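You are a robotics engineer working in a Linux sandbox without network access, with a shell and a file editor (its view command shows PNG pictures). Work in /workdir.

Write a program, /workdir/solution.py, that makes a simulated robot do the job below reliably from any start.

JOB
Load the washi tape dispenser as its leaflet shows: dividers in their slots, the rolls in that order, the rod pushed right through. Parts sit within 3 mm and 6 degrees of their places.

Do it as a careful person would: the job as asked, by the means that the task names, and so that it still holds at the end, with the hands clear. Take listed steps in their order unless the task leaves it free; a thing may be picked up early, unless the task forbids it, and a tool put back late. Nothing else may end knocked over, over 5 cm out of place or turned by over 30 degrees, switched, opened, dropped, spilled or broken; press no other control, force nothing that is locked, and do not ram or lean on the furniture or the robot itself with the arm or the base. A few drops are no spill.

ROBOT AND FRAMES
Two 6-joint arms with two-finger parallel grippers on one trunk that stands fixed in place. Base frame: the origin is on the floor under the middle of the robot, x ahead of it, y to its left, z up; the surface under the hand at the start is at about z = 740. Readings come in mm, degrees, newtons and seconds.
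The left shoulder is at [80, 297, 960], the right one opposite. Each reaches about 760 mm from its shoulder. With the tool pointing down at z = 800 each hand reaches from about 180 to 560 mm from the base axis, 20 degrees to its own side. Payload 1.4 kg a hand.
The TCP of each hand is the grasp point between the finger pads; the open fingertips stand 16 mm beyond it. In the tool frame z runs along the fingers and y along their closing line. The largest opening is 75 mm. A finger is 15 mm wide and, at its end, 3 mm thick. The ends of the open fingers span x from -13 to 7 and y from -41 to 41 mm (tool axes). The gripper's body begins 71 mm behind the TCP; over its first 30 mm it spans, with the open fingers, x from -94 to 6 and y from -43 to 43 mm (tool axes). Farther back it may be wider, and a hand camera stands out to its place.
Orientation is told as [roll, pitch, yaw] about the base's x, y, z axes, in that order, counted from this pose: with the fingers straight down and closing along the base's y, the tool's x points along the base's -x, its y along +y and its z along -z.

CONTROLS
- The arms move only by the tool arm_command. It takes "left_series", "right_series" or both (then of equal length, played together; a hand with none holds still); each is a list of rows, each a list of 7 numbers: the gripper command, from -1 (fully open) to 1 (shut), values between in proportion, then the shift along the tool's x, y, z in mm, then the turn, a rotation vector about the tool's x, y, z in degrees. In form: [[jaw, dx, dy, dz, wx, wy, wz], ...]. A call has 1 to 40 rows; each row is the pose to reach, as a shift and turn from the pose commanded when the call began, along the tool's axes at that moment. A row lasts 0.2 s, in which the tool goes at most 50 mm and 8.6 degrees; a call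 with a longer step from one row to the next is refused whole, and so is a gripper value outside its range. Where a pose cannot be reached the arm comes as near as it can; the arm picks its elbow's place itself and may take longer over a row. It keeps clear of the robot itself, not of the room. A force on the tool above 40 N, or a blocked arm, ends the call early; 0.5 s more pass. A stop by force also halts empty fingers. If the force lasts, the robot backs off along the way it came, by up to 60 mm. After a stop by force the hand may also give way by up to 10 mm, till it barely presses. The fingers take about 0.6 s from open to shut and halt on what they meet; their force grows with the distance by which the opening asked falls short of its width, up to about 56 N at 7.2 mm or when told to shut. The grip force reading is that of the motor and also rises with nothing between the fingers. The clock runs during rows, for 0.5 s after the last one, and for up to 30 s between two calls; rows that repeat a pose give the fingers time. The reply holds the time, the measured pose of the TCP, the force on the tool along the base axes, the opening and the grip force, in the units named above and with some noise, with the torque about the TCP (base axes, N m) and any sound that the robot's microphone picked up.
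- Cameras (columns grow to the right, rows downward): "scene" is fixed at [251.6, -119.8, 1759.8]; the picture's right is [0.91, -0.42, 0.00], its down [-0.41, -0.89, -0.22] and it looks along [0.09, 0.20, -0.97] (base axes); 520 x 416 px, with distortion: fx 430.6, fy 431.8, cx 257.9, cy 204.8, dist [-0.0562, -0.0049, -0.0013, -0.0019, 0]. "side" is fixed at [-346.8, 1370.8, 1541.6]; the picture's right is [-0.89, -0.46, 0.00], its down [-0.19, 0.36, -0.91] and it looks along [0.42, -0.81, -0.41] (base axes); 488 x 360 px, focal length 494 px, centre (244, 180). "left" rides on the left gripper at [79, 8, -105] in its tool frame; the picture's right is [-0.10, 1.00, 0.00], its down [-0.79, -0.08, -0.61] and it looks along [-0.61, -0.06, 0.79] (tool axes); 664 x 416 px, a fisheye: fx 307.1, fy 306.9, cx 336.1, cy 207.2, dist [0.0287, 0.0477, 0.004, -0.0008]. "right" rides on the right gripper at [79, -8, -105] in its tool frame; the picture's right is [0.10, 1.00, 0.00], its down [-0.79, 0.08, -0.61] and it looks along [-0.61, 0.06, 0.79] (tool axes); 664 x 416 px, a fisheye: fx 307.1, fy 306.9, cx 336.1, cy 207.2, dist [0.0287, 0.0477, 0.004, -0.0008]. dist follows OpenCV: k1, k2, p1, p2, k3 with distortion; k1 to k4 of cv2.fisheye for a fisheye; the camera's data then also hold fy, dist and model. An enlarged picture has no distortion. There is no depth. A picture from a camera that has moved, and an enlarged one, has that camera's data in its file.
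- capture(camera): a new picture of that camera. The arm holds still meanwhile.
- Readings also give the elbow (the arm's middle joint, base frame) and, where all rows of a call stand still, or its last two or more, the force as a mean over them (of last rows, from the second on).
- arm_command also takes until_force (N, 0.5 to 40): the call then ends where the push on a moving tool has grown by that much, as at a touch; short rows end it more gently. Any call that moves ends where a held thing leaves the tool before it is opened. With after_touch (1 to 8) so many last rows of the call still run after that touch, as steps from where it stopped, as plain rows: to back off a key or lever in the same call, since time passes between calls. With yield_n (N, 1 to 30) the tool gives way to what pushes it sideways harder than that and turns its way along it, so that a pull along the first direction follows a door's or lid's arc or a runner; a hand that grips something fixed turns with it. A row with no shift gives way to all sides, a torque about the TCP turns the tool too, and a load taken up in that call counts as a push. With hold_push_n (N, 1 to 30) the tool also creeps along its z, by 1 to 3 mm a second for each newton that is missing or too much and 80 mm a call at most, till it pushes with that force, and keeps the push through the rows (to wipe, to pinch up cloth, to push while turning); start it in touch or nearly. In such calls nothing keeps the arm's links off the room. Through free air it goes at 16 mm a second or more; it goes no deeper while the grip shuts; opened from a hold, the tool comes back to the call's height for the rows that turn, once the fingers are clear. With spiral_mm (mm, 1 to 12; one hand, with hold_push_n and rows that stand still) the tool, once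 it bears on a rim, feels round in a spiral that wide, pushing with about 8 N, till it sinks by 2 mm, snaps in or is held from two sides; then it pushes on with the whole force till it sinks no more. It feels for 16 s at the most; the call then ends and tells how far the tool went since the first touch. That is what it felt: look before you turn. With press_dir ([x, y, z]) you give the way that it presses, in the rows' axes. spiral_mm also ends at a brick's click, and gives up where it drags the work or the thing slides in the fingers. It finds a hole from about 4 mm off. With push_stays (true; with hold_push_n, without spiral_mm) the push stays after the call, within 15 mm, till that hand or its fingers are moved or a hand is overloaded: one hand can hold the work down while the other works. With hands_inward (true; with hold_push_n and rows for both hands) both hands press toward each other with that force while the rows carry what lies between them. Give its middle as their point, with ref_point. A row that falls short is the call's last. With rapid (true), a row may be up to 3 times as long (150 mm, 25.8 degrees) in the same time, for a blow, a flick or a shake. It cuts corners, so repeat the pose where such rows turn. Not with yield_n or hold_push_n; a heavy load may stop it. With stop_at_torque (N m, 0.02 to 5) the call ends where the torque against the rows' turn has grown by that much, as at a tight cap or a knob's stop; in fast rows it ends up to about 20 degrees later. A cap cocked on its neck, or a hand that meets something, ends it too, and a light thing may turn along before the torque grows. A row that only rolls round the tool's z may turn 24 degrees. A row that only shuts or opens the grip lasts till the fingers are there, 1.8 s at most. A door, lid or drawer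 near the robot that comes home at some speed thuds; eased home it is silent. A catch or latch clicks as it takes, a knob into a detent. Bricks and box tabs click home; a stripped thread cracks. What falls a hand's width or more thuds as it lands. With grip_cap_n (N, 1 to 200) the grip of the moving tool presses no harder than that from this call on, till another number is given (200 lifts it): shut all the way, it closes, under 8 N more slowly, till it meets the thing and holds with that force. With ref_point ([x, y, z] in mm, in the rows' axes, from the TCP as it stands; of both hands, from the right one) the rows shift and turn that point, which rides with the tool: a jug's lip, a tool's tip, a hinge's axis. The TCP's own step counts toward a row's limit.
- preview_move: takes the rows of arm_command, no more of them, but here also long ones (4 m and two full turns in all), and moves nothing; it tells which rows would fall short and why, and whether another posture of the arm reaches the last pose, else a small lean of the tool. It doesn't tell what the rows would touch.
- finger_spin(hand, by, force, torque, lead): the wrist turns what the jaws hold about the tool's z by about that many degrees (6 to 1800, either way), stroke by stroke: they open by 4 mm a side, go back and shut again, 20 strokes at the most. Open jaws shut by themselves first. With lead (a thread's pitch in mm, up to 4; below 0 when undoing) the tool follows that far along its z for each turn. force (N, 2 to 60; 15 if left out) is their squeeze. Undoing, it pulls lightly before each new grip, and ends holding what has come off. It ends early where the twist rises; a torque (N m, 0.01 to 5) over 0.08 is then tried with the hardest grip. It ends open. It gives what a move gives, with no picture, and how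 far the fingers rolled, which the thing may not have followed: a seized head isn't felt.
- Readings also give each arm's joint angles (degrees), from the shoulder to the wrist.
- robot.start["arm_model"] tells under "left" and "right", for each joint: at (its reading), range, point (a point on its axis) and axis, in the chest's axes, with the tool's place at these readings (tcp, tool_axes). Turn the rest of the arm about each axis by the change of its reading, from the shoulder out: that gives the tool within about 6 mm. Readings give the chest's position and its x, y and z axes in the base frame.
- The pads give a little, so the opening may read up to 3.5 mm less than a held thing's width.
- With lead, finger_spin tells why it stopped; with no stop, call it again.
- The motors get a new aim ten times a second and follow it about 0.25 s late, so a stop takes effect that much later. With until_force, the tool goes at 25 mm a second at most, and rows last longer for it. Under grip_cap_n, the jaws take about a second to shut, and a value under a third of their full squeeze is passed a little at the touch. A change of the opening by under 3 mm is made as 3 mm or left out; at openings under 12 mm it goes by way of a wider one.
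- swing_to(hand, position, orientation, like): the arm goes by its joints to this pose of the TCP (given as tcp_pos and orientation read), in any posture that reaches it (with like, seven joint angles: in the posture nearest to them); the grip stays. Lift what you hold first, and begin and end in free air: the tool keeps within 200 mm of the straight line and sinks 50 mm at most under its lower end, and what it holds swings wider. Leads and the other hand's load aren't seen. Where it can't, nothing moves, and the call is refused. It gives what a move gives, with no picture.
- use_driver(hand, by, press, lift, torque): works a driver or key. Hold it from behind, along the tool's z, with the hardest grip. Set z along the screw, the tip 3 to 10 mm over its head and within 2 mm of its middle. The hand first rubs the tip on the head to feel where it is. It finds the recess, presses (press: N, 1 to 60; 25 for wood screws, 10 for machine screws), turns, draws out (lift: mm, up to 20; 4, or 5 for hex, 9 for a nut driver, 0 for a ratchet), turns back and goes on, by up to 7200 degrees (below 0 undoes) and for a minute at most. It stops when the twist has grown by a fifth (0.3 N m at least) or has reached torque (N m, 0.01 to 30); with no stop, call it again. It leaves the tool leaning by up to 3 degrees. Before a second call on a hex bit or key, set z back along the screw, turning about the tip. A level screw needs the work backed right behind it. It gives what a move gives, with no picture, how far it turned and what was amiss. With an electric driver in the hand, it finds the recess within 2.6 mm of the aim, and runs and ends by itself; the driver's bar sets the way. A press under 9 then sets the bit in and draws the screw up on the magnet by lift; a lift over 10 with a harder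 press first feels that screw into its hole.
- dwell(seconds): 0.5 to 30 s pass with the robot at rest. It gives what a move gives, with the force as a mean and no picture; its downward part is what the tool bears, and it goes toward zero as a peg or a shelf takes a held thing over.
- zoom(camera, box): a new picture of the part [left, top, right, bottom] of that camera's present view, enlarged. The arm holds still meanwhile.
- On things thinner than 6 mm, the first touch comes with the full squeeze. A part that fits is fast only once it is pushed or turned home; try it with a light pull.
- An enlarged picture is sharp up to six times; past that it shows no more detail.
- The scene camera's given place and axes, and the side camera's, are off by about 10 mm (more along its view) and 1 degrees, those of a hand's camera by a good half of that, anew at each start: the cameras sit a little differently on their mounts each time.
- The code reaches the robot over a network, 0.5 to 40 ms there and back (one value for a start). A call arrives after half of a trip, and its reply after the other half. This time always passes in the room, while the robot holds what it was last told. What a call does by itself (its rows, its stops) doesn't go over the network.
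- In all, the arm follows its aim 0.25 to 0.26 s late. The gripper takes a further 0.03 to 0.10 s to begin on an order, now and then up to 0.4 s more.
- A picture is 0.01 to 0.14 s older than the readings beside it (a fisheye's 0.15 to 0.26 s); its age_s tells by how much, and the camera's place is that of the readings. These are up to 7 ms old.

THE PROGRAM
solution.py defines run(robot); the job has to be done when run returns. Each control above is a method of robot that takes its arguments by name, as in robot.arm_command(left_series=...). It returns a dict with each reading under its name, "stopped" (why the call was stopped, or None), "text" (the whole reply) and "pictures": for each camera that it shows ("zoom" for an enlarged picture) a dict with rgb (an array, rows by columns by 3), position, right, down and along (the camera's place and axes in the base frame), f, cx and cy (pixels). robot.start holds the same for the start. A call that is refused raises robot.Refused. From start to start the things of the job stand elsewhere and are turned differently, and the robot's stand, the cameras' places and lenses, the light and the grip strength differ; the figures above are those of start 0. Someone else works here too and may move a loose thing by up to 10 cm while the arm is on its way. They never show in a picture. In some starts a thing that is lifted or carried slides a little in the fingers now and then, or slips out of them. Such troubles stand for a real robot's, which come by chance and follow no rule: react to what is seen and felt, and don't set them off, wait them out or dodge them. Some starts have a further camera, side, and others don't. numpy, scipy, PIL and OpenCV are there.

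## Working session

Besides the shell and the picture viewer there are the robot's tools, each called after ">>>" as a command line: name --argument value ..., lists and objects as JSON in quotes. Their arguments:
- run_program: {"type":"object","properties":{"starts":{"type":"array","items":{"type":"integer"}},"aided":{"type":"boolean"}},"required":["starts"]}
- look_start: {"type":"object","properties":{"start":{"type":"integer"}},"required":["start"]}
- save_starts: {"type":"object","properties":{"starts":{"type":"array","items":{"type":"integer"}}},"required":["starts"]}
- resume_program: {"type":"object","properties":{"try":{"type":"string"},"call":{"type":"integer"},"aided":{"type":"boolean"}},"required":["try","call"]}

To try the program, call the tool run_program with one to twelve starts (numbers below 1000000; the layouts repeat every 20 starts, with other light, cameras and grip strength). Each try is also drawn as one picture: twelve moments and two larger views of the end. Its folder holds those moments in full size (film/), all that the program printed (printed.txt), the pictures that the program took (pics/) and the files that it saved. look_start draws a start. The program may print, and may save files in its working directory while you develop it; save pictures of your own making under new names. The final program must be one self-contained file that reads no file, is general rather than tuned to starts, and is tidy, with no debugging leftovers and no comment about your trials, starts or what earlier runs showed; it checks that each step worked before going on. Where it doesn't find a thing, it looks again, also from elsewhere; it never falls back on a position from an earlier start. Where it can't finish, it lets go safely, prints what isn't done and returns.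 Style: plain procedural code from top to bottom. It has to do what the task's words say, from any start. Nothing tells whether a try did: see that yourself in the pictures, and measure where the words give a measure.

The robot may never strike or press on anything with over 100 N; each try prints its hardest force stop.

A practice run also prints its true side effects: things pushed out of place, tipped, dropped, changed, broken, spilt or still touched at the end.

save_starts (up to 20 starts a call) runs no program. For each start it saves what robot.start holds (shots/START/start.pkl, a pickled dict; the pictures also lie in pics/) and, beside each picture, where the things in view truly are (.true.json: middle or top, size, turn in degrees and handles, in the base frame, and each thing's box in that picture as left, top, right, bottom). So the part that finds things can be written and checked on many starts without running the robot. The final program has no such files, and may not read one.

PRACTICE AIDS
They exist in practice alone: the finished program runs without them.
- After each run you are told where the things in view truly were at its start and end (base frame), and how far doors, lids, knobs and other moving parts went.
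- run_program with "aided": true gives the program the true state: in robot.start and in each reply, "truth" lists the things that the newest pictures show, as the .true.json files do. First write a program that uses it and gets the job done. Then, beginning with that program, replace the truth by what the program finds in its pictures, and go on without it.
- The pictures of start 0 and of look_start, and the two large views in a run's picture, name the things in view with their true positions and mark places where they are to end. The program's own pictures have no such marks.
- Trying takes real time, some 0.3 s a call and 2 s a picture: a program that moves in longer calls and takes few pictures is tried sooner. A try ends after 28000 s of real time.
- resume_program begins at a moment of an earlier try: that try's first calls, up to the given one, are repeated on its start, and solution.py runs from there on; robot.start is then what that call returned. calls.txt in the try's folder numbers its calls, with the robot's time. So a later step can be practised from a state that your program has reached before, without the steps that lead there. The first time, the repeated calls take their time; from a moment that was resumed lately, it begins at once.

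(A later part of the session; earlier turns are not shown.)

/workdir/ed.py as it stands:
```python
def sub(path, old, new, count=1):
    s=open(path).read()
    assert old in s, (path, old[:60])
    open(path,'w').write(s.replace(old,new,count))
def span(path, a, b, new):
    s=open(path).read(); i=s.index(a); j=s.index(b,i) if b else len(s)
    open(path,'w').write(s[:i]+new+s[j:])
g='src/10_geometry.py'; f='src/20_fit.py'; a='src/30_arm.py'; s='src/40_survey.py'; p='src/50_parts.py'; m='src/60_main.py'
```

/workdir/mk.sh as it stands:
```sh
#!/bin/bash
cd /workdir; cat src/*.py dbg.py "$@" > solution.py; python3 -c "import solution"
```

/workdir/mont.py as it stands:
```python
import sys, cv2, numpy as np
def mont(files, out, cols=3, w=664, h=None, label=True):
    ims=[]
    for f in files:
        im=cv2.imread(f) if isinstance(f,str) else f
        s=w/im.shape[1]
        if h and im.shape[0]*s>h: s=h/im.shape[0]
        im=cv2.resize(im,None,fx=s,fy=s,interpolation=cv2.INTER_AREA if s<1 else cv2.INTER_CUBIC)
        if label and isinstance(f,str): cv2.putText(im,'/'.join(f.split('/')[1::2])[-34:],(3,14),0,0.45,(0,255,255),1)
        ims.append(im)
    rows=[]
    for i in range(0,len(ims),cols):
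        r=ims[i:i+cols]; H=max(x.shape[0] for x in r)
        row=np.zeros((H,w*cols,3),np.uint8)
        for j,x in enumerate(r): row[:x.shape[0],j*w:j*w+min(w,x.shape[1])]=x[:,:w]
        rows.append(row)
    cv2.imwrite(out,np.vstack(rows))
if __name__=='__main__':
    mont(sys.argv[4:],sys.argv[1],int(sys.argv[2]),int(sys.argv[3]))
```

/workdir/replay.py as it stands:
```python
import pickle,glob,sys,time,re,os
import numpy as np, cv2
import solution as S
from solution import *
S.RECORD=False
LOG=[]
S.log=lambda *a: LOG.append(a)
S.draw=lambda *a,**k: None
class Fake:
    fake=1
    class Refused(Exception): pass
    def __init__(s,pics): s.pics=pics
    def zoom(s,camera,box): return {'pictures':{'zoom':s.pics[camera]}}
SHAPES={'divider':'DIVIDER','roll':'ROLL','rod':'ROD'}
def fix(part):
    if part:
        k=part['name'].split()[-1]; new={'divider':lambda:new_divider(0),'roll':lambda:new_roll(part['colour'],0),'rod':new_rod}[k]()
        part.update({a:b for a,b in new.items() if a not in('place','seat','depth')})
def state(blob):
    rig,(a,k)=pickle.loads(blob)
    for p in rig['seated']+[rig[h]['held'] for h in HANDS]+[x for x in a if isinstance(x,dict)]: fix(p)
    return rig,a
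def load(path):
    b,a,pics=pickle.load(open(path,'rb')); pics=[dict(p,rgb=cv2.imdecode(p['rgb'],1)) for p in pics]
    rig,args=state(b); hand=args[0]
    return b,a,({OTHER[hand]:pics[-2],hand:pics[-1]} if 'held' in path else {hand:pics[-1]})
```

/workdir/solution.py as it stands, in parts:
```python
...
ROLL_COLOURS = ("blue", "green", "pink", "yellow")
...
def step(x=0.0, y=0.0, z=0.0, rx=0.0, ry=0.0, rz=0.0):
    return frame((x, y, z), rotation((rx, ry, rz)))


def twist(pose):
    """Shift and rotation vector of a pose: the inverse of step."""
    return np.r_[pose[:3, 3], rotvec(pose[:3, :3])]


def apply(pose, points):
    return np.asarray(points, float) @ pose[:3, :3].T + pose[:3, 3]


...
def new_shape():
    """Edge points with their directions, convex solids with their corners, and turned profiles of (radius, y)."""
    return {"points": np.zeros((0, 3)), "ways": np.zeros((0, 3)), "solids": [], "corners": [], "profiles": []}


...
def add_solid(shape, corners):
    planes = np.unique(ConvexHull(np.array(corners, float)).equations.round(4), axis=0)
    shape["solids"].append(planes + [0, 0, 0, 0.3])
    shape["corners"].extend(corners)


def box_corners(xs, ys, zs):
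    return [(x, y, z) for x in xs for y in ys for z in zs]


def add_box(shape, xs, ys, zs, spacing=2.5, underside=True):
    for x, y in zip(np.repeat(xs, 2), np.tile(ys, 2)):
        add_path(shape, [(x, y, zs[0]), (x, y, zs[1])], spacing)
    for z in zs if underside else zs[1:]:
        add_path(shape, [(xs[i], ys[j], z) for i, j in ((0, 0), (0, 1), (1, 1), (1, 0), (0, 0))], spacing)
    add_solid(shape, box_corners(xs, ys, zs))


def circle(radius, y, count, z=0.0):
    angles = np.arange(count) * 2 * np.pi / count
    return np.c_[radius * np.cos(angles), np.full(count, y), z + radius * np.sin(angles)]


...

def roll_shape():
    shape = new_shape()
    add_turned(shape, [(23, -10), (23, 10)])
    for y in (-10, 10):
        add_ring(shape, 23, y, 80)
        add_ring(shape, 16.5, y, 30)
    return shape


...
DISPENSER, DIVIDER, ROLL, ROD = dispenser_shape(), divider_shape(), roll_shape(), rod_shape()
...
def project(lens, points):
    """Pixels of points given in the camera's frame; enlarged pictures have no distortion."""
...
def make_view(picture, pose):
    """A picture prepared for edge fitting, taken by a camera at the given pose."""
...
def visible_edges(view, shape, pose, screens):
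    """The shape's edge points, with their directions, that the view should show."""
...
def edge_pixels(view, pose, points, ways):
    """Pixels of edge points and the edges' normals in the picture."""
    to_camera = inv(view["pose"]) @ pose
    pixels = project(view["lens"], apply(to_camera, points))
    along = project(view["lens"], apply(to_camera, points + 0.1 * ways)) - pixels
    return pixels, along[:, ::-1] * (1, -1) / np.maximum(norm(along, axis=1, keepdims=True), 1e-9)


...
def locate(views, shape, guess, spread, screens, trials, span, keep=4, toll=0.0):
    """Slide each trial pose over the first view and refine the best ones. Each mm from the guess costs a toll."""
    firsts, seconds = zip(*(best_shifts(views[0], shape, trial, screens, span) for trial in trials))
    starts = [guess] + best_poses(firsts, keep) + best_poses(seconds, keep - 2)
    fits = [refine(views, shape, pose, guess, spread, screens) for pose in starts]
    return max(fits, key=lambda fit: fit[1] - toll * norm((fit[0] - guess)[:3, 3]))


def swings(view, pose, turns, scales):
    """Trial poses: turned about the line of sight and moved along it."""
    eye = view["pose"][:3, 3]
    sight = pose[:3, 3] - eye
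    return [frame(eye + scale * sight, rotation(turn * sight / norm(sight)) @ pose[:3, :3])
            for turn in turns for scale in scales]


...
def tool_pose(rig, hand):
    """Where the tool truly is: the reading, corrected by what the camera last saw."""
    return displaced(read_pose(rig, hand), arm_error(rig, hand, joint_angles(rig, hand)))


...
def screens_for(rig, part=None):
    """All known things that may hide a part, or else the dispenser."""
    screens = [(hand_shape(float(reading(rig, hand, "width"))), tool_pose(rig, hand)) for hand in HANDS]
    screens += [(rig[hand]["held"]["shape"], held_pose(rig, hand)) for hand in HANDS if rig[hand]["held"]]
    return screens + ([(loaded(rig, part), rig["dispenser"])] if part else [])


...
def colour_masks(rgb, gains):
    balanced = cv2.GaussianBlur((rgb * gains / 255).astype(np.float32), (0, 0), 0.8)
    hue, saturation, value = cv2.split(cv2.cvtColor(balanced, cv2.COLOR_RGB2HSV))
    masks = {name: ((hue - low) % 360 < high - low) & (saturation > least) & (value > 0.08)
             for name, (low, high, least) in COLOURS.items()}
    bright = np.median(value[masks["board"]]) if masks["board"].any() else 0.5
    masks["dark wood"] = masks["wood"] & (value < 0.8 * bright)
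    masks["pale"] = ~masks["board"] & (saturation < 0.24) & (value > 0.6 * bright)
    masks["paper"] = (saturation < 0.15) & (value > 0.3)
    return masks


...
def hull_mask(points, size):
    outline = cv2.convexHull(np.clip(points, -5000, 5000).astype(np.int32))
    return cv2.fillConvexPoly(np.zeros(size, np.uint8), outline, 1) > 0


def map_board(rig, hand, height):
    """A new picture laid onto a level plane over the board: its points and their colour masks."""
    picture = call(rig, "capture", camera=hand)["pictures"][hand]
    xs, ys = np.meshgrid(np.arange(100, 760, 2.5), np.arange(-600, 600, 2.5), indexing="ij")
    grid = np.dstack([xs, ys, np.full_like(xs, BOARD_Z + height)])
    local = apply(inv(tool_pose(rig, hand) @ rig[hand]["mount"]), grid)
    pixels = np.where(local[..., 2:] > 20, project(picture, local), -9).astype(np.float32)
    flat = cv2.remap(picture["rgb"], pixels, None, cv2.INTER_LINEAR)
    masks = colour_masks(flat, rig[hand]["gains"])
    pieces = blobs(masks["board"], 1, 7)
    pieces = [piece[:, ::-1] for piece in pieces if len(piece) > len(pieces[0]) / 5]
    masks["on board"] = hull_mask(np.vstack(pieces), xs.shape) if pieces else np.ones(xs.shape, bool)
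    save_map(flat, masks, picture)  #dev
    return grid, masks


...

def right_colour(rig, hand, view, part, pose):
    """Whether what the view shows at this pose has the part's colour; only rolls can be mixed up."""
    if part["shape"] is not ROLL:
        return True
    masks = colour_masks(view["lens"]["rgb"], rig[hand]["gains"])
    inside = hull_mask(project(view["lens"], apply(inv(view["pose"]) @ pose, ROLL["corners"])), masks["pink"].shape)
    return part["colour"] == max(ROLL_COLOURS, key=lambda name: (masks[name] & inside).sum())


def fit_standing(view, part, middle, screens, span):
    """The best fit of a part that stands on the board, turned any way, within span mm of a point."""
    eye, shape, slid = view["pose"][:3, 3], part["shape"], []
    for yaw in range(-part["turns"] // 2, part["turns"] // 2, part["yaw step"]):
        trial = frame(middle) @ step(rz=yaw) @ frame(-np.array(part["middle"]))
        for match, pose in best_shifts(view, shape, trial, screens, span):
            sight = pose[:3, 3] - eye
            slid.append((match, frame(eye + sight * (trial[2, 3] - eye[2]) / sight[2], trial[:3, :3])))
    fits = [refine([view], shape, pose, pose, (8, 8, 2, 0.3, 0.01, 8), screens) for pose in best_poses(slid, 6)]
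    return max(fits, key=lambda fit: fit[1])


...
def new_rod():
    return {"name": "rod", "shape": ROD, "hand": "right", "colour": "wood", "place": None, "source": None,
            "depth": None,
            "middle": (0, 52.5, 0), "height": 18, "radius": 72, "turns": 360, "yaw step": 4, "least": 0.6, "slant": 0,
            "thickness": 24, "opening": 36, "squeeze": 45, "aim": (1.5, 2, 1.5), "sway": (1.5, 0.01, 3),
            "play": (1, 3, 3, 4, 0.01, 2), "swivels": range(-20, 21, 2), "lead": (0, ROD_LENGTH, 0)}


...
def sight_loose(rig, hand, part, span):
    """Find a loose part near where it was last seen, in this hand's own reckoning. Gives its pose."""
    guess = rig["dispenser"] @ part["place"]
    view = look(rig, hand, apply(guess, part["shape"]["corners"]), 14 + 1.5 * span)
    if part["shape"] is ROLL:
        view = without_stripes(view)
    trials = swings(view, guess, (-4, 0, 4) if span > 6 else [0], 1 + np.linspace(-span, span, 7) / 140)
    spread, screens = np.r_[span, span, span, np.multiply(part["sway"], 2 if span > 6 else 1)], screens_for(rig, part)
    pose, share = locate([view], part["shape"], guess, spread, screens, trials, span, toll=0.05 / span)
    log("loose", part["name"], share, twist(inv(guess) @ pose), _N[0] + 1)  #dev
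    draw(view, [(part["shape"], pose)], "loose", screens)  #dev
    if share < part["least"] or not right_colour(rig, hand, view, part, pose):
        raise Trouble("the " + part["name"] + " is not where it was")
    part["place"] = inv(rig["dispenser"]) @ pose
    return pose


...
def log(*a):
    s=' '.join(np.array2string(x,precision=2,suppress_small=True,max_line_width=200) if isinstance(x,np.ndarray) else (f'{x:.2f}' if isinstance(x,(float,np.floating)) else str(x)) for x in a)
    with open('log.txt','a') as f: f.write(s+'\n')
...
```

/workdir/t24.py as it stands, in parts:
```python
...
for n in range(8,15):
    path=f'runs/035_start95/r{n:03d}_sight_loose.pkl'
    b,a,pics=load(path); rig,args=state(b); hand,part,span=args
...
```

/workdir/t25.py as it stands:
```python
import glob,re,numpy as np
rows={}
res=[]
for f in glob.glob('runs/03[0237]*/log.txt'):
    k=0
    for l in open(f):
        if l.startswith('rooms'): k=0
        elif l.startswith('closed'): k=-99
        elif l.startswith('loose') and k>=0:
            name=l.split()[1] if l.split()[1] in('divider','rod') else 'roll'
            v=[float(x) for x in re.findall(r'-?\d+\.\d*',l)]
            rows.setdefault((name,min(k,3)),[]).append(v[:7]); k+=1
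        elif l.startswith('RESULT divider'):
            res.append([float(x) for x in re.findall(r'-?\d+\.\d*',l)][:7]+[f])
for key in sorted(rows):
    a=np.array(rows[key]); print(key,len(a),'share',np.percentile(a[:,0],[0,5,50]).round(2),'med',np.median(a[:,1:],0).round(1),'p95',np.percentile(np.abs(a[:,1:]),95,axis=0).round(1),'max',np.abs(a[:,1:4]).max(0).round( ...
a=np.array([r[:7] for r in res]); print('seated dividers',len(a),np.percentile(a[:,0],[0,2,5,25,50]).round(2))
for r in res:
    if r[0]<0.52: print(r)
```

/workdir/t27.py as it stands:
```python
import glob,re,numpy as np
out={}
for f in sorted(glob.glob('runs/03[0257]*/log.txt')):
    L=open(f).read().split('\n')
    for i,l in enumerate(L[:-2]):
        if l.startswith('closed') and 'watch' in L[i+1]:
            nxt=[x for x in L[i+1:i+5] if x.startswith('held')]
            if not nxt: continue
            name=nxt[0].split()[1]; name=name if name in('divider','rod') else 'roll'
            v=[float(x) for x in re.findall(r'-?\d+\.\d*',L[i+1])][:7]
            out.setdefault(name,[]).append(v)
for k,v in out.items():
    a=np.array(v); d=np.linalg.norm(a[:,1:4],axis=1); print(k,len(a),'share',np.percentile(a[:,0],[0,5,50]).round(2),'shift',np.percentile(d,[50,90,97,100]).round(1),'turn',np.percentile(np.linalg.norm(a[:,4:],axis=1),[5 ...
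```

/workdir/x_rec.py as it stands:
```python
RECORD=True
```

```bash
cd /workdir && python3 - <<'EOF'
from ed import *
span(s,'def right_colour(','def fit_standing(','''def right_colour(rig, hand, view, part, pose):
    """Whether the view shows the right colour at this pose: rolls can be mixed up, and so can the rod's two ends."""
    if part["shape"] is DIVIDER:
        return True
    masks = colour_masks(view["lens"]["rgb"], rig[hand]["gains"])
    corners = ROLL["corners"] if part["shape"] is ROLL else box_corners((-7, 7), (-17, -3), (-7, 7))
    inside = hull_mask(project(view["lens"], apply(inv(view["pose"]) @ pose, corners)), masks["dark"].shape)
    if part["shape"] is ROD:
        return (masks["dark"] & inside).sum() > inside.sum() / 2
    return part["colour"] == max(ROLL_COLOURS, key=lambda name: (masks[name] & inside).sum())


''')
sub(s,'''    masks["dark wood"] = masks["wood"] & (value < 0.8 * bright)
''','''    masks["dark"] = value < 0.8 * bright
    masks["dark wood"] = masks["wood"] & masks["dark"]
''')
sub(p,'"yaw step": 4, "least": 0.6,','"yaw step": 4, "least": 0.5,')
EOF
./mk.sh x_rec.py; cat > t29.py <<'EOF'
from replay import *
import solution as S
from multiprocessing import Pool
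def one(path):
    cv2.setNumThreads(1)
    b,a,pics=load(path); rig,args=state(b); hand,part,span=args
    true,targs=state(a); want=true['dispenser']@targs[1]['place']
    pic=pics[hand]; guess=rig['dispenser']@part['place']; eye=tool_pose(rig,hand)@rig[hand]['mount']
    rig['robot']=Fake({hand:pic}); LOG.clear(); ok=True
    try: S.sight_loose(rig,*args)
    except Trouble: ok=False
    l=[l for l in LOG if l[0]=='loose'][0]; pose=guess@step(*l[3]); dark=0
    if part['shape'] is ROD:
        masks=colour_masks(pic['rgb'],rig[hand]['gains']); inside=hull_mask(project(pic,apply(inv(eye)@pose,box_corners((-7,7),(-17,-3),(-7,7)))),masks['dark'].shape)
        dark=masks['dark'][inside].mean()
    return path[5:23],part['name'].split()[-1],span,ok,round(l[2],2),round(dark,2),l[3][:3].round(1),twist(inv(want)@pose)[:3].round(1)
if __name__=='__main__':
    res=Pool(2).map(one,sorted(glob.glob('runs/0[23]*/r*loose.pkl')))
    for k in ('divider','roll','rod'):
        r=[x for x in res if x[1]==k]; print(k,len(r),'rejected',sum(not x[3] for x in r),'dark',np.sort([x[5] for x in r])[:6])
    for x in res:
        if not x[3] or norm(x[7])>2: print(*x)
EOF
time python3 t29.py
```

```text
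divider 310 rejected 6 dark [0 0 0 0 0 0]
roll 321 rejected 2 dark [0 0 0 0 0 0]
rod 126 rejected 0 dark [0.79 0.8  0.82 0.83 0.84 0.84]
029_start54/r035_s divider 5 True 0.75 0 [-2.   0.6  2. ] [ 4.9  0.3 -0.7]
029_start54/r038_s divider 5 True 0.74 0 [ 0.4 -1.4 -0.3] [4.9 0.3 0.1]
029_start63/r008_s divider 20 True 0.8 0 [ 0.  -4.8  1.5] [ 9.2 -0.  -5.4]
029_start63/r037_s divider 5 True 0.72 0 [ 0.1 -0.   0.2] [ 5.5 -0.1 -2.1]
029_start63/r038_s divider 5 True 0.76 0 [-0.6 -0.9  0.7] [-5.5  0.   2.2]
029_start63/r039_s divider 5 True 0.79 0 [ 0.1 -0.4 -0.1] [ 4.4 -0.  -1.7]
030_start69/r033_s divider 20 True 0.75 0 [ 2.  -0.6  0.6] [ 5.3  0.3 -2.3]
030_start71/r120_s roll 20 True 0.53 0 [-0.1 -4.4  1.4] [-3.8 -9.7  4.3]
030_start71/r121_s roll 5 False 0.4 0 [-3.3  1.6  4.5] [-3.3  1.6  4.5]
030_start71/r126_s roll 20 True 0.53 0 [ 0.1 -3.6  1.5] [-18.5   9.6  22. ]
030_start71/r127_s roll 5 False 0.34 0 [1.2 2.5 0.4] [1.2 2.5 0.4]
032_start77/r060_s divider 5 True 0.75 0 [ 0.  -0.2  0.2] [ 5.1 -0.  -2.8]
032_start77/r061_s divider 5 True 0.79 0 [ 0.3  0.  -0.7] [-4.2  0.   1.8]
032_start78/r037_s divider 5 True 0.75 0 [-0.6  0.5  0.2] [ 2.2  0.  -2.2]
032_start81/r044_s divider 5 True 0.75 0 [ 0.5 -0.1  0.5] [ 3.8  0.  -2. ]
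032_start81/r045_s divider 5 True 0.78 0 [-0.4  0.3 -0.5] [-3.5 -0.1  1.3]
035_start95/r008_s divider 20 True 0.73 0 [ 1.7 -1.7  0.1] [ 17.6   0.  -10.1]
035_start95/r010_s divider 5 True 0.73 0 [ 3.4  0.4 -3.1] [-5.3 -0.1  2.6]
035_start95/r011_s divider 5 True 0.71 0 [-0.3  0.3  0.2] [ 7.3 -0.  -3. ]
035_start95/r012_s divider 5 True 0.75 0 [ 2.5  1.3 -0.3] [-4.4 -0.1  2. ]
035_start95/r013_s divider 5 True 0.72 0 [-0.1  0.1 -0.8] [ 8.2  0.  -3.4]
035_start95/r014_s divider 5 True 0.72 0 [ 1.8 -0.1 -0.4] [-6.3 -0.1  2.9]
035_start95/r021_s divider 20 True 0.73 0 [ 0.4 -1.1  0.5] [ 17.7   0.  -10.1]
035_start95/r050_s divider 5 True 0.72 0 [-0.  -0.3  0. ] [ 4.9  0.6 -2.6]
035_start95/r051_s divider 5 True 0.71 0 [-1.7 -0.3 -0.9] [-5.4 -0.1  2.2]
035_start95/r079_s divider 5 True 0.72 0 [-0.9  0.7 -0.2] [ 7.4  0.  -3. ]
035_start95/r080_s divider 5 True 0.74 0 [ 2.6  1.3 -0.5] [-4.5 -0.   2.1]
037_start99/r012_s divider 20 True 0.67 0 [ 1.8 -2.5  2. ] [ 4.9 -0.1 -9. ]
037_start99/r014_s divider 5 False 0.49 0 [ 0.3 -1.7 -0. ] [ 0.3 -1.7 -0. ]
037_start99/r017_s divider 20 False 0.43 0 [-16.9  -1.6 -18.7] [-16.9  -1.6 -18.7]
037_start99/r020_s divider 20 False 0.4 0 [ -6.5  -1.6 -28.3] [ -6.5  -1.6 -28.3]
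037_start99/r023_s divider 20 False 0.37 0 [ -9.2  -1.  -15. ] [ -9.2  -1.  -15. ]
037_start99/r026_s divider 20 False 0.45 0 [-14.3  -1.6 -22.9] [-14.3  -1.6 -22.9]
037_start99/r029_s divider 20 False 0.37 0 [-11.   -1.  -13.9] [-11.   -1.  -13.9]
real	1m26.138s
user	2m47.965s
sys	0m2.401s
```

>>> run_program --starts '[99,95,102,103,63]'

```text
start 99: the program ran to its end; ended at 636 s after 553 calls; force stops 0; side effects: none; picture: runs/038_start99/film.png
truly, at the start (base frame, mm): wooden divider middle [484.0, -254.0, 772.0], turned -90.0 degrees; wooden divider middle [484.0, -294.0, 772.0], turned -90.0 degrees; wooden divider middle [484.0, -334.0, 772.0], turned -90.0 degrees; pink washi roll middle [454.0, 142.0, 771.0], turned 0.0 degrees; yellow washi roll middle [454.0, 246.0, 771.0], turned 0.0 degrees; green washi roll middle [454.0, 90.0, 771.0], turned 0.0 degrees; blue washi roll middle [454.0, 194.0, 771.0], turned 0.0 degrees; knobbed rod middle [349.0, -291.0, 766.0], turned 1.0 degrees; painting cloth middle [661.0, 457.0, 760.0], its own corners [[643.0, 454.0, 741.0], [602.0, 376.0, 747.0], [706.0, 427.0, 741.0], [756.0, 563.0, 758.0]], 29% lying open
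truly, at the end (base frame, mm): wooden divider middle [471.0, -39.0, 780.0], turned -91.0 degrees; wooden divider middle [472.0, -10.0, 780.0], turned -91.0 degrees; wooden divider middle [470.0, -68.0, 780.0], turned -91.0 degrees; pink washi roll middle [472.0, 5.0, 785.0], turned -1.0 degrees; yellow washi roll middle [471.0, -25.0, 785.0], turned -1.0 degrees; green washi roll middle [471.0, -53.0, 785.0], turned -1.0 degrees; blue washi roll middle [470.0, -83.0, 785.0], turned -1.0 degrees; knobbed rod middle [470.0, -52.0, 785.0], turned 179.0 degrees; painting cloth middle [661.0, 457.0, 760.0], its own corners [[643.0, 454.0, 741.0], [602.0, 376.0, 747.0], [706.0, 427.0, 741.0], [756.0, 563.0, 758.0]], 29% lying open
Done: the dispenser holds its dividers, the rolls pink, yellow, green, blue and the rod.

start 95: the program ran to its end; ended at 572 s after 516 calls; force stops 0; side effects: none; picture: runs/038_start95/film.png
truly, at the start (base frame, mm): wooden divider middle [384.0, -154.0, 772.0], turned -90.0 degrees; wooden divider middle [384.0, -194.0, 772.0], turned -90.0 degrees; wooden divider middle [384.0, -234.0, 772.0], turned -90.0 degrees; pink washi roll middle [354.0, 242.0, 771.0], turned 0.0 degrees; yellow washi roll middle [354.0, 346.0, 771.0], turned 0.0 degrees; green washi roll middle [354.0, 190.0, 771.0], turned 0.0 degrees; blue washi roll middle [354.0, 294.0, 771.0], turned 0.0 degrees; knobbed rod middle [249.0, -191.0, 766.0], turned 1.0 degrees; tape dispenser middle [350.0, 66.0, 776.0], turned -90.0 degrees; tape project board middle [334.0, 46.0, 753.0], turned -90.0 degrees; dispenser leaflet middle [648.0, 142.0, 873.0], turned -85.0 degrees
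truly, at the end (base frame, mm): wooden divider middle [370.0, 60.0, 780.0], turned -91.0 degrees; wooden divider middle [371.0, 90.0, 780.0], turned -91.0 degrees; wooden divider middle [370.0, 32.0, 780.0], turned -91.0 degrees; pink washi roll middle [371.0, 103.0, 785.0], turned -1.0 degrees; yellow washi roll middle [371.0, 74.0, 785.0], turned -1.0 degrees; green washi roll middle [371.0, 44.0, 785.0], turned 179.0 degrees; blue washi roll middle [370.0, 19.0, 785.0], turned -1.0 degrees; knobbed rod middle [370.0, 48.0, 785.0], turned -2.0 degrees; tape dispenser middle [357.0, 61.0, 776.0], turned -91.0 degrees; tape project board middle [336.0, 45.0, 753.0], turned -90.0 degrees; dispenser leaflet middle [648.0, 142.0, 873.0], turned -85.0 degrees
Done: the dispenser holds its dividers, the rolls pink, yellow, green, blue and the rod.

start 102: the program ran to its end; ended at 536 s after 543 calls; force stops 0; side effects: none; picture: runs/038_start102/film.png
truly, at the start (base frame, mm): wooden divider middle [484.0, -154.0, 772.0], turned -90.0 degrees; wooden divider middle [484.0, -194.0, 772.0], turned -90.0 degrees; wooden divider middle [484.0, -234.0, 772.0], turned -90.0 degrees; pink washi roll middle [454.0, 242.0, 771.0], turned 0.0 degrees; yellow washi roll middle [454.0, 346.0, 771.0], turned 0.0 degrees; green washi roll middle [454.0, 190.0, 771.0], turned 0.0 degrees; blue washi roll middle [454.0, 294.0, 771.0], turned 0.0 degrees; knobbed rod middle [349.0, -191.0, 766.0], turned 1.0 degrees; tape project board middle [434.0, 46.0, 753.0], turned -90.0 degrees; tape dispenser middle [450.0, 66.0, 776.0], turned -90.0 degrees
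truly, at the end (base frame, mm): wooden divider middle [473.0, 91.0, 780.0], turned -92.0 degrees; wooden divider middle [472.0, 61.0, 780.0], turned -92.0 degrees; wooden divider middle [472.0, 33.0, 780.0], turned -92.0 degrees; pink washi roll middle [473.0, 104.0, 785.0], turned -2.0 degrees; yellow washi roll middle [472.0, 76.0, 785.0], turned -1.0 degrees; green washi roll middle [471.0, 48.0, 785.0], turned -2.0 degrees; blue washi roll middle [471.0, 19.0, 785.0], turned 178.0 degrees; knobbed rod middle [472.0, 49.0, 784.0], turned 179.0 degrees; tape project board middle [436.0, 45.0, 753.0], turned -90.0 degrees; tape dispenser middle [458.0, 62.0, 776.0], turned -92.0 degrees
Done: the dispenser holds its dividers, the rolls pink, yellow, green, blue and the rod.

start 103: the program ran to its end; ended at 552 s after 554 calls; force stops 0; side effects: none; picture: runs/038_start103/film.png
truly, at the start (base frame, mm): wooden divider middle [384.0, -304.0, 772.0], turned -90.0 degrees; wooden divider middle [384.0, -344.0, 772.0], turned -90.0 degrees; wooden divider middle [384.0, -384.0, 772.0], turned -90.0 degrees; pink washi roll middle [354.0, 92.0, 771.0], turned 0.0 degrees; yellow washi roll middle [354.0, 196.0, 771.0], turned 0.0 degrees; green washi roll middle [354.0, 40.0, 771.0], turned 0.0 degrees; blue washi roll middle [354.0, 144.0, 771.0], turned 0.0 degrees; knobbed rod middle [249.0, -341.0, 766.0], turned 1.0 degrees; tape dispenser middle [350.0, -84.0, 776.0], turned -90.0 degrees; tape project board middle [334.0, -104.0, 753.0], turned -90.0 degrees; dispenser leaflet middle [662.0, -58.0, 873.0], turned -99.0 degrees
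truly, at the end (base frame, mm): wooden divider middle [370.0, -86.0, 780.0], turned -92.0 degrees; wooden divider middle [370.0, -57.0, 780.0], turned -92.0 degrees; wooden divider middle [368.0, -116.0, 780.0], turned -92.0 degrees; pink washi roll middle [371.0, -44.0, 785.0], turned 178.0 degrees; yellow washi roll middle [370.0, -72.0, 785.0], turned 178.0 degrees; green washi roll middle [368.0, -100.0, 785.0], turned -2.0 degrees; blue washi roll middle [368.0, -128.0, 785.0], turned 178.0 degrees; knobbed rod middle [369.0, -99.0, 785.0], turned -2.0 degrees; tape dispenser middle [355.0, -86.0, 776.0], turned -92.0 degrees; tape project board middle [335.0, -105.0, 753.0], turned -90.0 degrees; dispenser leaflet middle [662.0, -58.0, 873.0], turned -99.0 degrees
Done: the dispenser holds its dividers, the rolls pink, yellow, green, blue and the rod.

start 63: the program ran to its end; ended at 563 s after 558 calls; force stops 0; side effects: none; picture: runs/038_start63/film.png
truly, at the start (base frame, mm): wooden divider middle [384.0, -304.0, 772.0], turned -90.0 degrees; wooden divider middle [384.0, -344.0, 772.0], turned -90.0 degrees; wooden divider middle [384.0, -384.0, 772.0], turned -90.0 degrees; pink washi roll middle [354.0, 92.0, 771.0], turned 0.0 degrees; yellow washi roll middle [354.0, 196.0, 771.0], turned 0.0 degrees; green washi roll middle [354.0, 40.0, 771.0], turned 0.0 degrees; blue washi roll middle [354.0, 144.0, 771.0], turned 0.0 degrees; knobbed rod middle [249.0, -341.0, 766.0], turned 1.0 degrees; tape dispenser middle [350.0, -84.0, 776.0], turned -90.0 degrees; tape project board middle [334.0, -104.0, 753.0], turned -90.0 degrees; dispenser leaflet middle [662.0, -58.0, 873.0], turned -99.0 degrees
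truly, at the end (base frame, mm): wooden divider middle [370.0, -62.0, 780.0], turned -92.0 degrees; wooden divider middle [369.0, -91.0, 780.0], turned -92.0 degrees; wooden divider middle [368.0, -120.0, 780.0], turned -92.0 degrees; pink washi roll middle [370.0, -47.0, 785.0], turned 178.0 degrees; yellow washi roll middle [369.0, -76.0, 785.0], turned -2.0 degrees; green washi roll middle [369.0, -103.0, 785.0], turned -2.0 degrees; blue washi roll middle [367.0, -133.0, 785.0], turned 178.0 degrees; knobbed rod middle [368.0, -103.0, 785.0], turned -2.0 degrees; tape dispenser middle [355.0, -90.0, 776.0], turned -92.0 degrees; tape project board middle [335.0, -106.0, 753.0], turned -90.0 degrees; dispenser leaflet middle [662.0, -58.0, 873.0], turned -99.0 degrees
Setting the divider failed: the divider is not where it was.
Done: the dispenser holds its dividers, the rolls pink, yellow, green, blue and the rod.
```

```bash
cd /workdir && for s in 63 99; do ./lg $s | grep -E "loose div|spot (div|rod)|rooms|^/" | cut -c1-100 | head -32; done; sed -i 's/runs\/03\[0237\]\*/runs\/03[8-9]*/' t25.py; python3 t25.py | grep -v roll; sed -i 's/runs\/03\[0257\]\*/runs\/03[8-9]*/' t27.py; python3 t27.py;  python3 mont.py /tmp/a.png 4 390 $(ls runs/038_start63/o*loose.jpg | head -8)
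```

```text
/workdir/runs/038_start63
spot divider right 23.58 0.48 [20.86 -299.29 -0.56 0.1 -0. -0.68]
spot divider right 29.42 0.57 [21.21 -259.48 -1.27 -0.01 0. 0.08]
spot divider right 22.15 0.68 [21.35 -219.4 -1.77 -0.03 0. 0.12]
rooms [42. 36. 31. 26. 21. 39. 31.]
loose divider 0.61 [2.51 -4.61 1.32 -0.77 -0.34 -0.54] 8
loose divider 0.68 [-1.07 -0.13 0.3 0.48 -0.02 0.53] 9
loose divider 0.80 [-7.96 -1.31 3.29 -0.55 2.26 -0.17] 10
loose divider 0.72 [-4.46 0.71 1.87 0.21 1. 0.25] 11
loose divider 0.74 [6.1 0.54 -2.45 -0.21 -1.19 -0.2] 12
loose divider 0.75 [1.33 -0.29 -0.29 0.02 -0.24 -0.02] 13
spot divider right 22.98 0.42 [19.91 -299.49 -0.58 0.11 -0. -0.79]
spot divider right 25.28 0.58 [20.35 -259.69 -1.54 0.02 -0. 0.09]
spot divider right 19.04 0.20 [-110.74 -313.71 1.88 -0.03 0.03 -89.21]
rooms [43. 37. 32. 27. 23. 41. 33.]
loose divider 0.60 [2.01 -5.31 1.29 -0.95 -0.43 -0.69] 34
loose divider 0.73 [-2.39 -1.6 0.76 -0.04 0.98 0.18] 35
loose divider 0.74 [-0.76 1.18 1.33 -0.2 -1.16 0.21] 36
loose divider 0.80 [-5.77 0.17 1.4 -0.02 2.27 0.24] 37
loose divider 0.81 [-0.72 0.26 0.23 -0.01 0.39 0.1] 38
spot divider right 22.98 0.45 [19.74 -299.05 0.38 0.13 -0. -0.65]
spot divider right 20.16 0.19 [-116.61 -293.7 1.28 -0.44 0.45 -90.06]
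spot divider right 19.76 0.21 [7.68 -252.67 -0.63 -0.36 0. -0.09]
rooms [45. 40. 35. 30. 25. 43. 34.]
loose divider 0.53 [18.18 -12.44 -9.8 -3. -5.04 2.65] 65
loose divider 0.38 [7.52 2.33 -1.26 0.88 0.34 0.09] 66
spot divider right 23.49 0.51 [20.62 -299.39 -0.2 0.08 -0. -0.84]
spot divider right 20.16 0.20 [-110.61 -313.88 0.62 -0.06 0.07 -89.09]
spot divider right 16.25 0.16 [0.88 -217.15 0.08 -0.04 0. -1.58]
rooms [45. 40. 35. 30. 25. 43. 35.]
loose divider 0.59 [0.61 -6.9 0.68 -1.05 -0.33 0.25] 71
loose divider 0.75 [-1.03 -0.94 0.52 0. -0.14 0.17] 72
/workdir/runs/038_start99
spot divider right 27.67 0.50 [21.43 -299.4 -1.14 0.1 -0. -0.38]
spot divider right 25.77 0.58 [21.49 -259.47 -1.32 -0.03 0. 0.07]
spot divider right 19.41 0.14 [-111.24 -313.81 0.26 -0.11 0.11 -88.77]
rooms [23. 27. 31. 34. 37. 13. -24.]
loose divider 0.56 [1.83 -0.7 -0. -0.23 -0.33 -0.18] 17
loose divider 0.54 [0.4 -2.91 1.19 -1.04 -0.04 -0.61] 18
loose divider 0.54 [0.22 -0.08 0.47 -0.11 -0.15 0.2] 19
spot divider right 31.25 0.52 [21.24 -299.19 -0.63 0.08 -0. -0.34]
spot divider right 22.53 0.67 [21.36 -219.24 -1.14 0.08 -0. 0.13]
spot divider right 20.16 0.18 [-111.01 -313.76 0.08 -0.02 0.02 -88.51]
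rooms [27. 31. 34. 38. 40. 18. -1.]
loose divider 0.59 [2.64 -1.74 0.49 -0.45 -0.1 -0.19] 44
loose divider 0.66 [-0.29 -1.86 0.86 -0.5 -0.13 -0.3] 45
loose divider 0.60 [1.41 -1.21 -0.38 -0.09 -0.45 -0.14] 46
spot divider right 32.81 0.53 [21.03 -299.28 -0.55 0.04 -0. -0.34]
spot divider right 19.04 0.18 [-111.4 -313.7 1.34 -0.06 0.06 -88.77]
spot divider right 18.20 0.50 [147.58 -236.57 -0.02 -0.27 0.03 -6.65]
rooms [30. 34. 37. 40. 43. 22. 9.]
loose divider 0.61 [2.54 -1.08 0.18 -0.49 -0.19 0.32] 73
loose divider 0.79 [-0.41 -2.47 0.5 -0.31 -0.04 -0.11] 74
loose divider 0.61 [0.4 -0.03 0.22 -0.32 -0.08 -0.14] 75
rooms [26. 30. 33. 37. 40. 16. -15.]
rooms [22. 26. 30. 33. 35. 10. -31.]
rooms [16. 21. 25. 29. 32. -14. -38.]
rooms [8. 15. 20. 24. 28. -31. -53.]
spot rod right 71.52 0.81 [-113.83 -309.1 17.49 -0.01 -0. 0.28]
rooms [14. 15. 11. 2. 17. 18. 15. 3. 20. 20. 19. 5. 24. 21. 23. 7.]
('divider', 0) 16 share [0.51 0.52 0.6 ] med [ 1.8 -3.3  0.6 -0.7 -0.2 -0.2] p95 [7.1 8.3 4.4 3.  1.6 1.4] max [18.2 12.4  9.8]
('divider', 1) 16 share [0.38 0.5  0.74] med [-0.9 -1.3  0.3 -0.1  0.   0. ] p95 [3.7 2.7 1.2 1.3 0.9 0.6] max [7.5 2.9 1.3]
('divider', 2) 15 share [0.54 0.58 0.75] med [-0.4  0.   0.1 -0.   0.   0.1] p95 [3.4 1.4 1.9 0.6 1.5 0.4] max [8.  1.4 3.3]
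('divider', 3) 9 share [0.72 0.72 0.76] med [-0.4  0.2  0.1  0.   0.   0. ] p95 [6.  0.9 2.5 0.3 2.  0.4] max [6.1 1.  2.5]
('rod', 0) 5 share [0.83 0.83 0.86] med [-1.8  0.1 -1.  -0.5  0.  -0.1] p95 [4.2 2.3 3.2 1.1 0.  0.2] max [4.2 2.6 3.7]
('rod', 1) 5 share [0.81 0.81 0.84] med [0.1 1.2 0.8 0.  0.  0. ] p95 [0.6 1.5 1.4 0.1 0.  0.3] max [0.6 1.6 1.5]
('rod', 2) 5 share [0.82 0.82 0.82] med [-0.1  0.3 -0.1  0.   0.  -0. ] p95 [0.3 0.4 0.3 0.1 0.  0.1] max [0.3 0.4 0.4]
seated dividers 30 [0.65 0.66 0.66 0.72 0.75]
divider 15 share [0.64 0.66 0.71] shift [ 5.9  9.2  9.7 10.1] turn [0.5 0.7 0.7]
roll 20 share [0.64 0.66 0.7 ] shift [6.2 7.5 9.2 9.2] turn [0.9 1.1 1.4]
rod 4 share [0.64 0.64 0.65] shift [3.2 6.7 7.7 8.1] turn [0.7 0.8 0.9]
```

View /tmp/a.png

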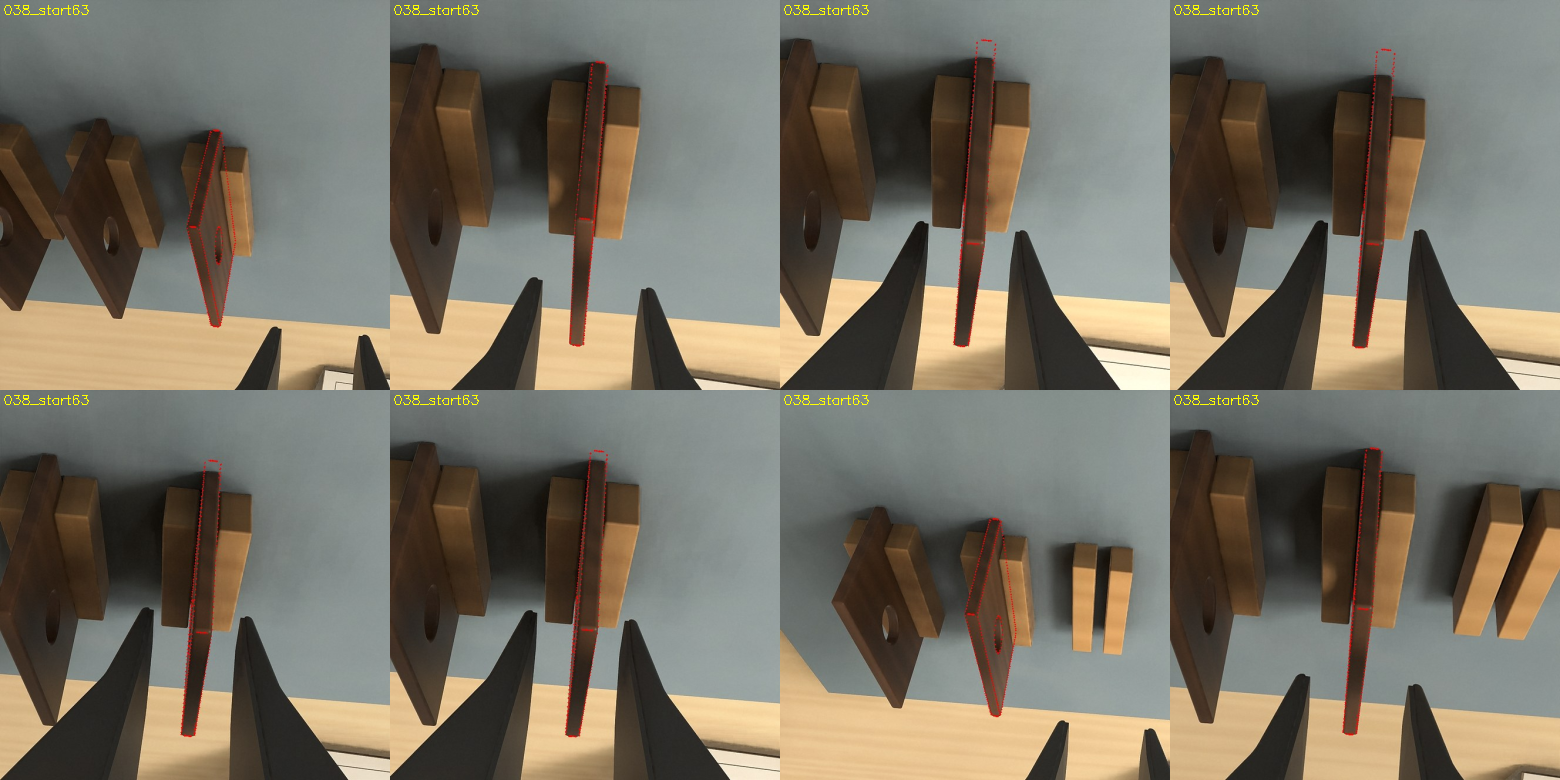

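```bash
cd /workdir && python3 mont.py /tmp/a.png 4 390 runs/038_start99/o017_loose.jpg runs/038_start99/o018_loose.jpg runs/038_start99/o019_loose.jpg runs/038_start99/o07[012]_spot.jpg runs/038_start63/o065_loose.jpg runs/038_start63/o066_loose.jpg; cp runs/038_start99/o069_map.jpg /tmp/b.jpg; grep -h "^spot divider" runs/03[02578]*/log.txt | sed 's/[][]/ /g' | awk '$5>0.36 && ($6>60 || $6<-20) {print}' | cut -c1-90
```

```text
spot divider right 13.46 0.53   152.35 -238.66   -0.11   -0.09    0.01   -6.09 
spot divider right 18.20 0.50   147.58 -236.57   -0.02   -0.27    0.03   -6.65 
```

View /tmp/a.png

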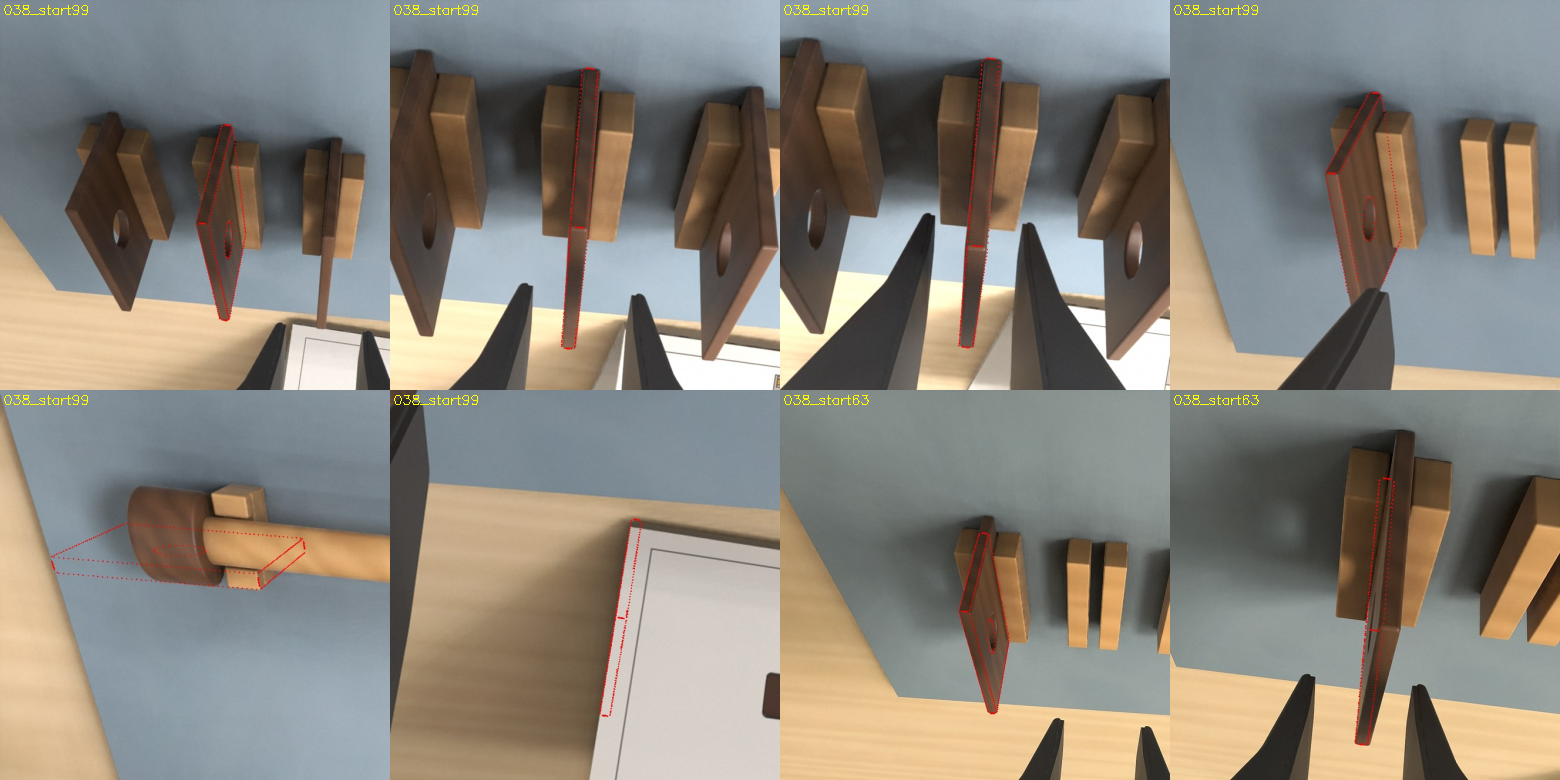

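View /tmp/b.jpg

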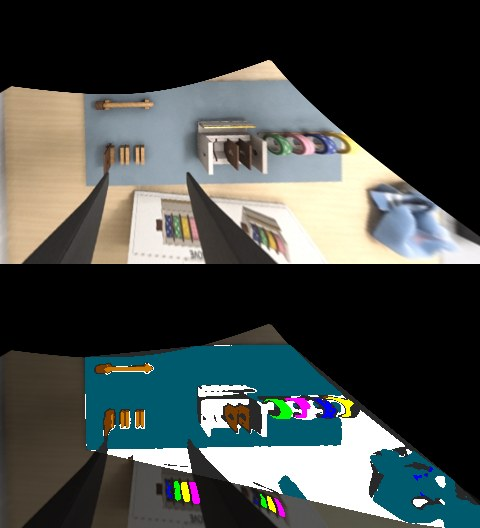

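```bash
cd /workdir && python3 - <<'EOF'
from ed import *
sub(g,'''def roll_shape():''','''def standing_shape(shape):
    """The shape of a part as it stands on the board, where a holder hides a divider's foot."""
    if shape is not DIVIDER:
        return shape
    holder = new_shape()
    add_solid(holder, box_corners((-22, 22), (-11, 11), (-1, 13)))
    return dict(shape, solids=shape["solids"] + holder["solids"])


def roll_shape():''')
sub(s,'''view["pose"][:3, 3], part["shape"], []''','''view["pose"][:3, 3], standing_shape(part["shape"]), []''')
span(p,'''    trials = swings(view, guess, (-4, 0, 4) if span''','''    log("loose"''','''    turns, looseness, toll = ((-4, 0, 4), 2, 0.003) if span > 6 else ([0], 1, 0.02)
    trials = swings(view, guess, turns, 1 + np.linspace(-span, span, 7) / 140)
    spread, screens = np.r_[span, span, span, np.multiply(part["sway"], looseness)], screens_for(rig, part)
    pose, share = locate([view], standing_shape(part["shape"]), guess, spread, screens, trials, span, toll=toll)
''')
sub(s,'''    pieces = [piece[:, ::-1] for piece in pieces if len(piece) > len(pieces[0]) / 5]
''','''    pieces = [piece[:, ::-1] for piece in pieces
              if len(piece) > len(pieces[0]) / 5 and pieces[0][0, 0] < piece[:, 0].mean() < pieces[0][-1, 0]]
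''')
EOF
./mk.sh x_rec.py; cat > t30.py <<'EOF'
from replay import *
import solution as S
from mont import mont
ims=[]
for path in ['runs/038_start99/r017','runs/038_start99/r018','runs/038_start63/r008','runs/038_start63/r065']:
    b,a,pics=load(path+'_sight_loose.pkl'); rig,args=state(b); hand,part,span=args
    rig['robot']=Fake(pics); LOG.clear(); pose=S.sight_loose(rig,*args); print(LOG[-1][2:4])
    view=make_view(pics[hand],tool_pose(rig,hand)@rig[hand]['mount']); im=pics[hand]['rgb'][:,:,::-1].copy()
    h=new_shape(); add_box(h,(-22,22),(-11,11),(0,13),1.5)
    for sh,c in ((standing_shape(DIVIDER),(0,0,255)),(h,(0,255,0))):
        p,w=visible_edges(view,sh,pose,[])
        for u,v in edge_pixels(view,pose,p,w)[0]: cv2.circle(im,(int(u*16),int(v*16)),16,c,-1,shift=4)
    ims.append(im)
mont(ims,'/tmp/a.png',4,390)
EOF
python3 t30.py
```

```text
(np.float64(0.6384728976640741), array([ 1.82646122, -0.6830001 , -0.0050058 , -0.19898383, -0.31355278,
       -0.17730602]))
(np.float64(0.6404897780574401), array([ 0.30031165, -2.39254518,  1.25417656, -0.42078225, -0.03310768,
       -0.19109226]))
(np.float64(0.700658740899268), array([ 2.51172926, -4.59145648,  1.31628712, -0.7381147 , -0.34458245,
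       -0.5441952 ]))
(np.float64(0.6907319417910347), array([ 1.75211004, -6.91665302,  0.22338382, -1.2731887 , -0.4704842 ,
        0.31613157]))
```

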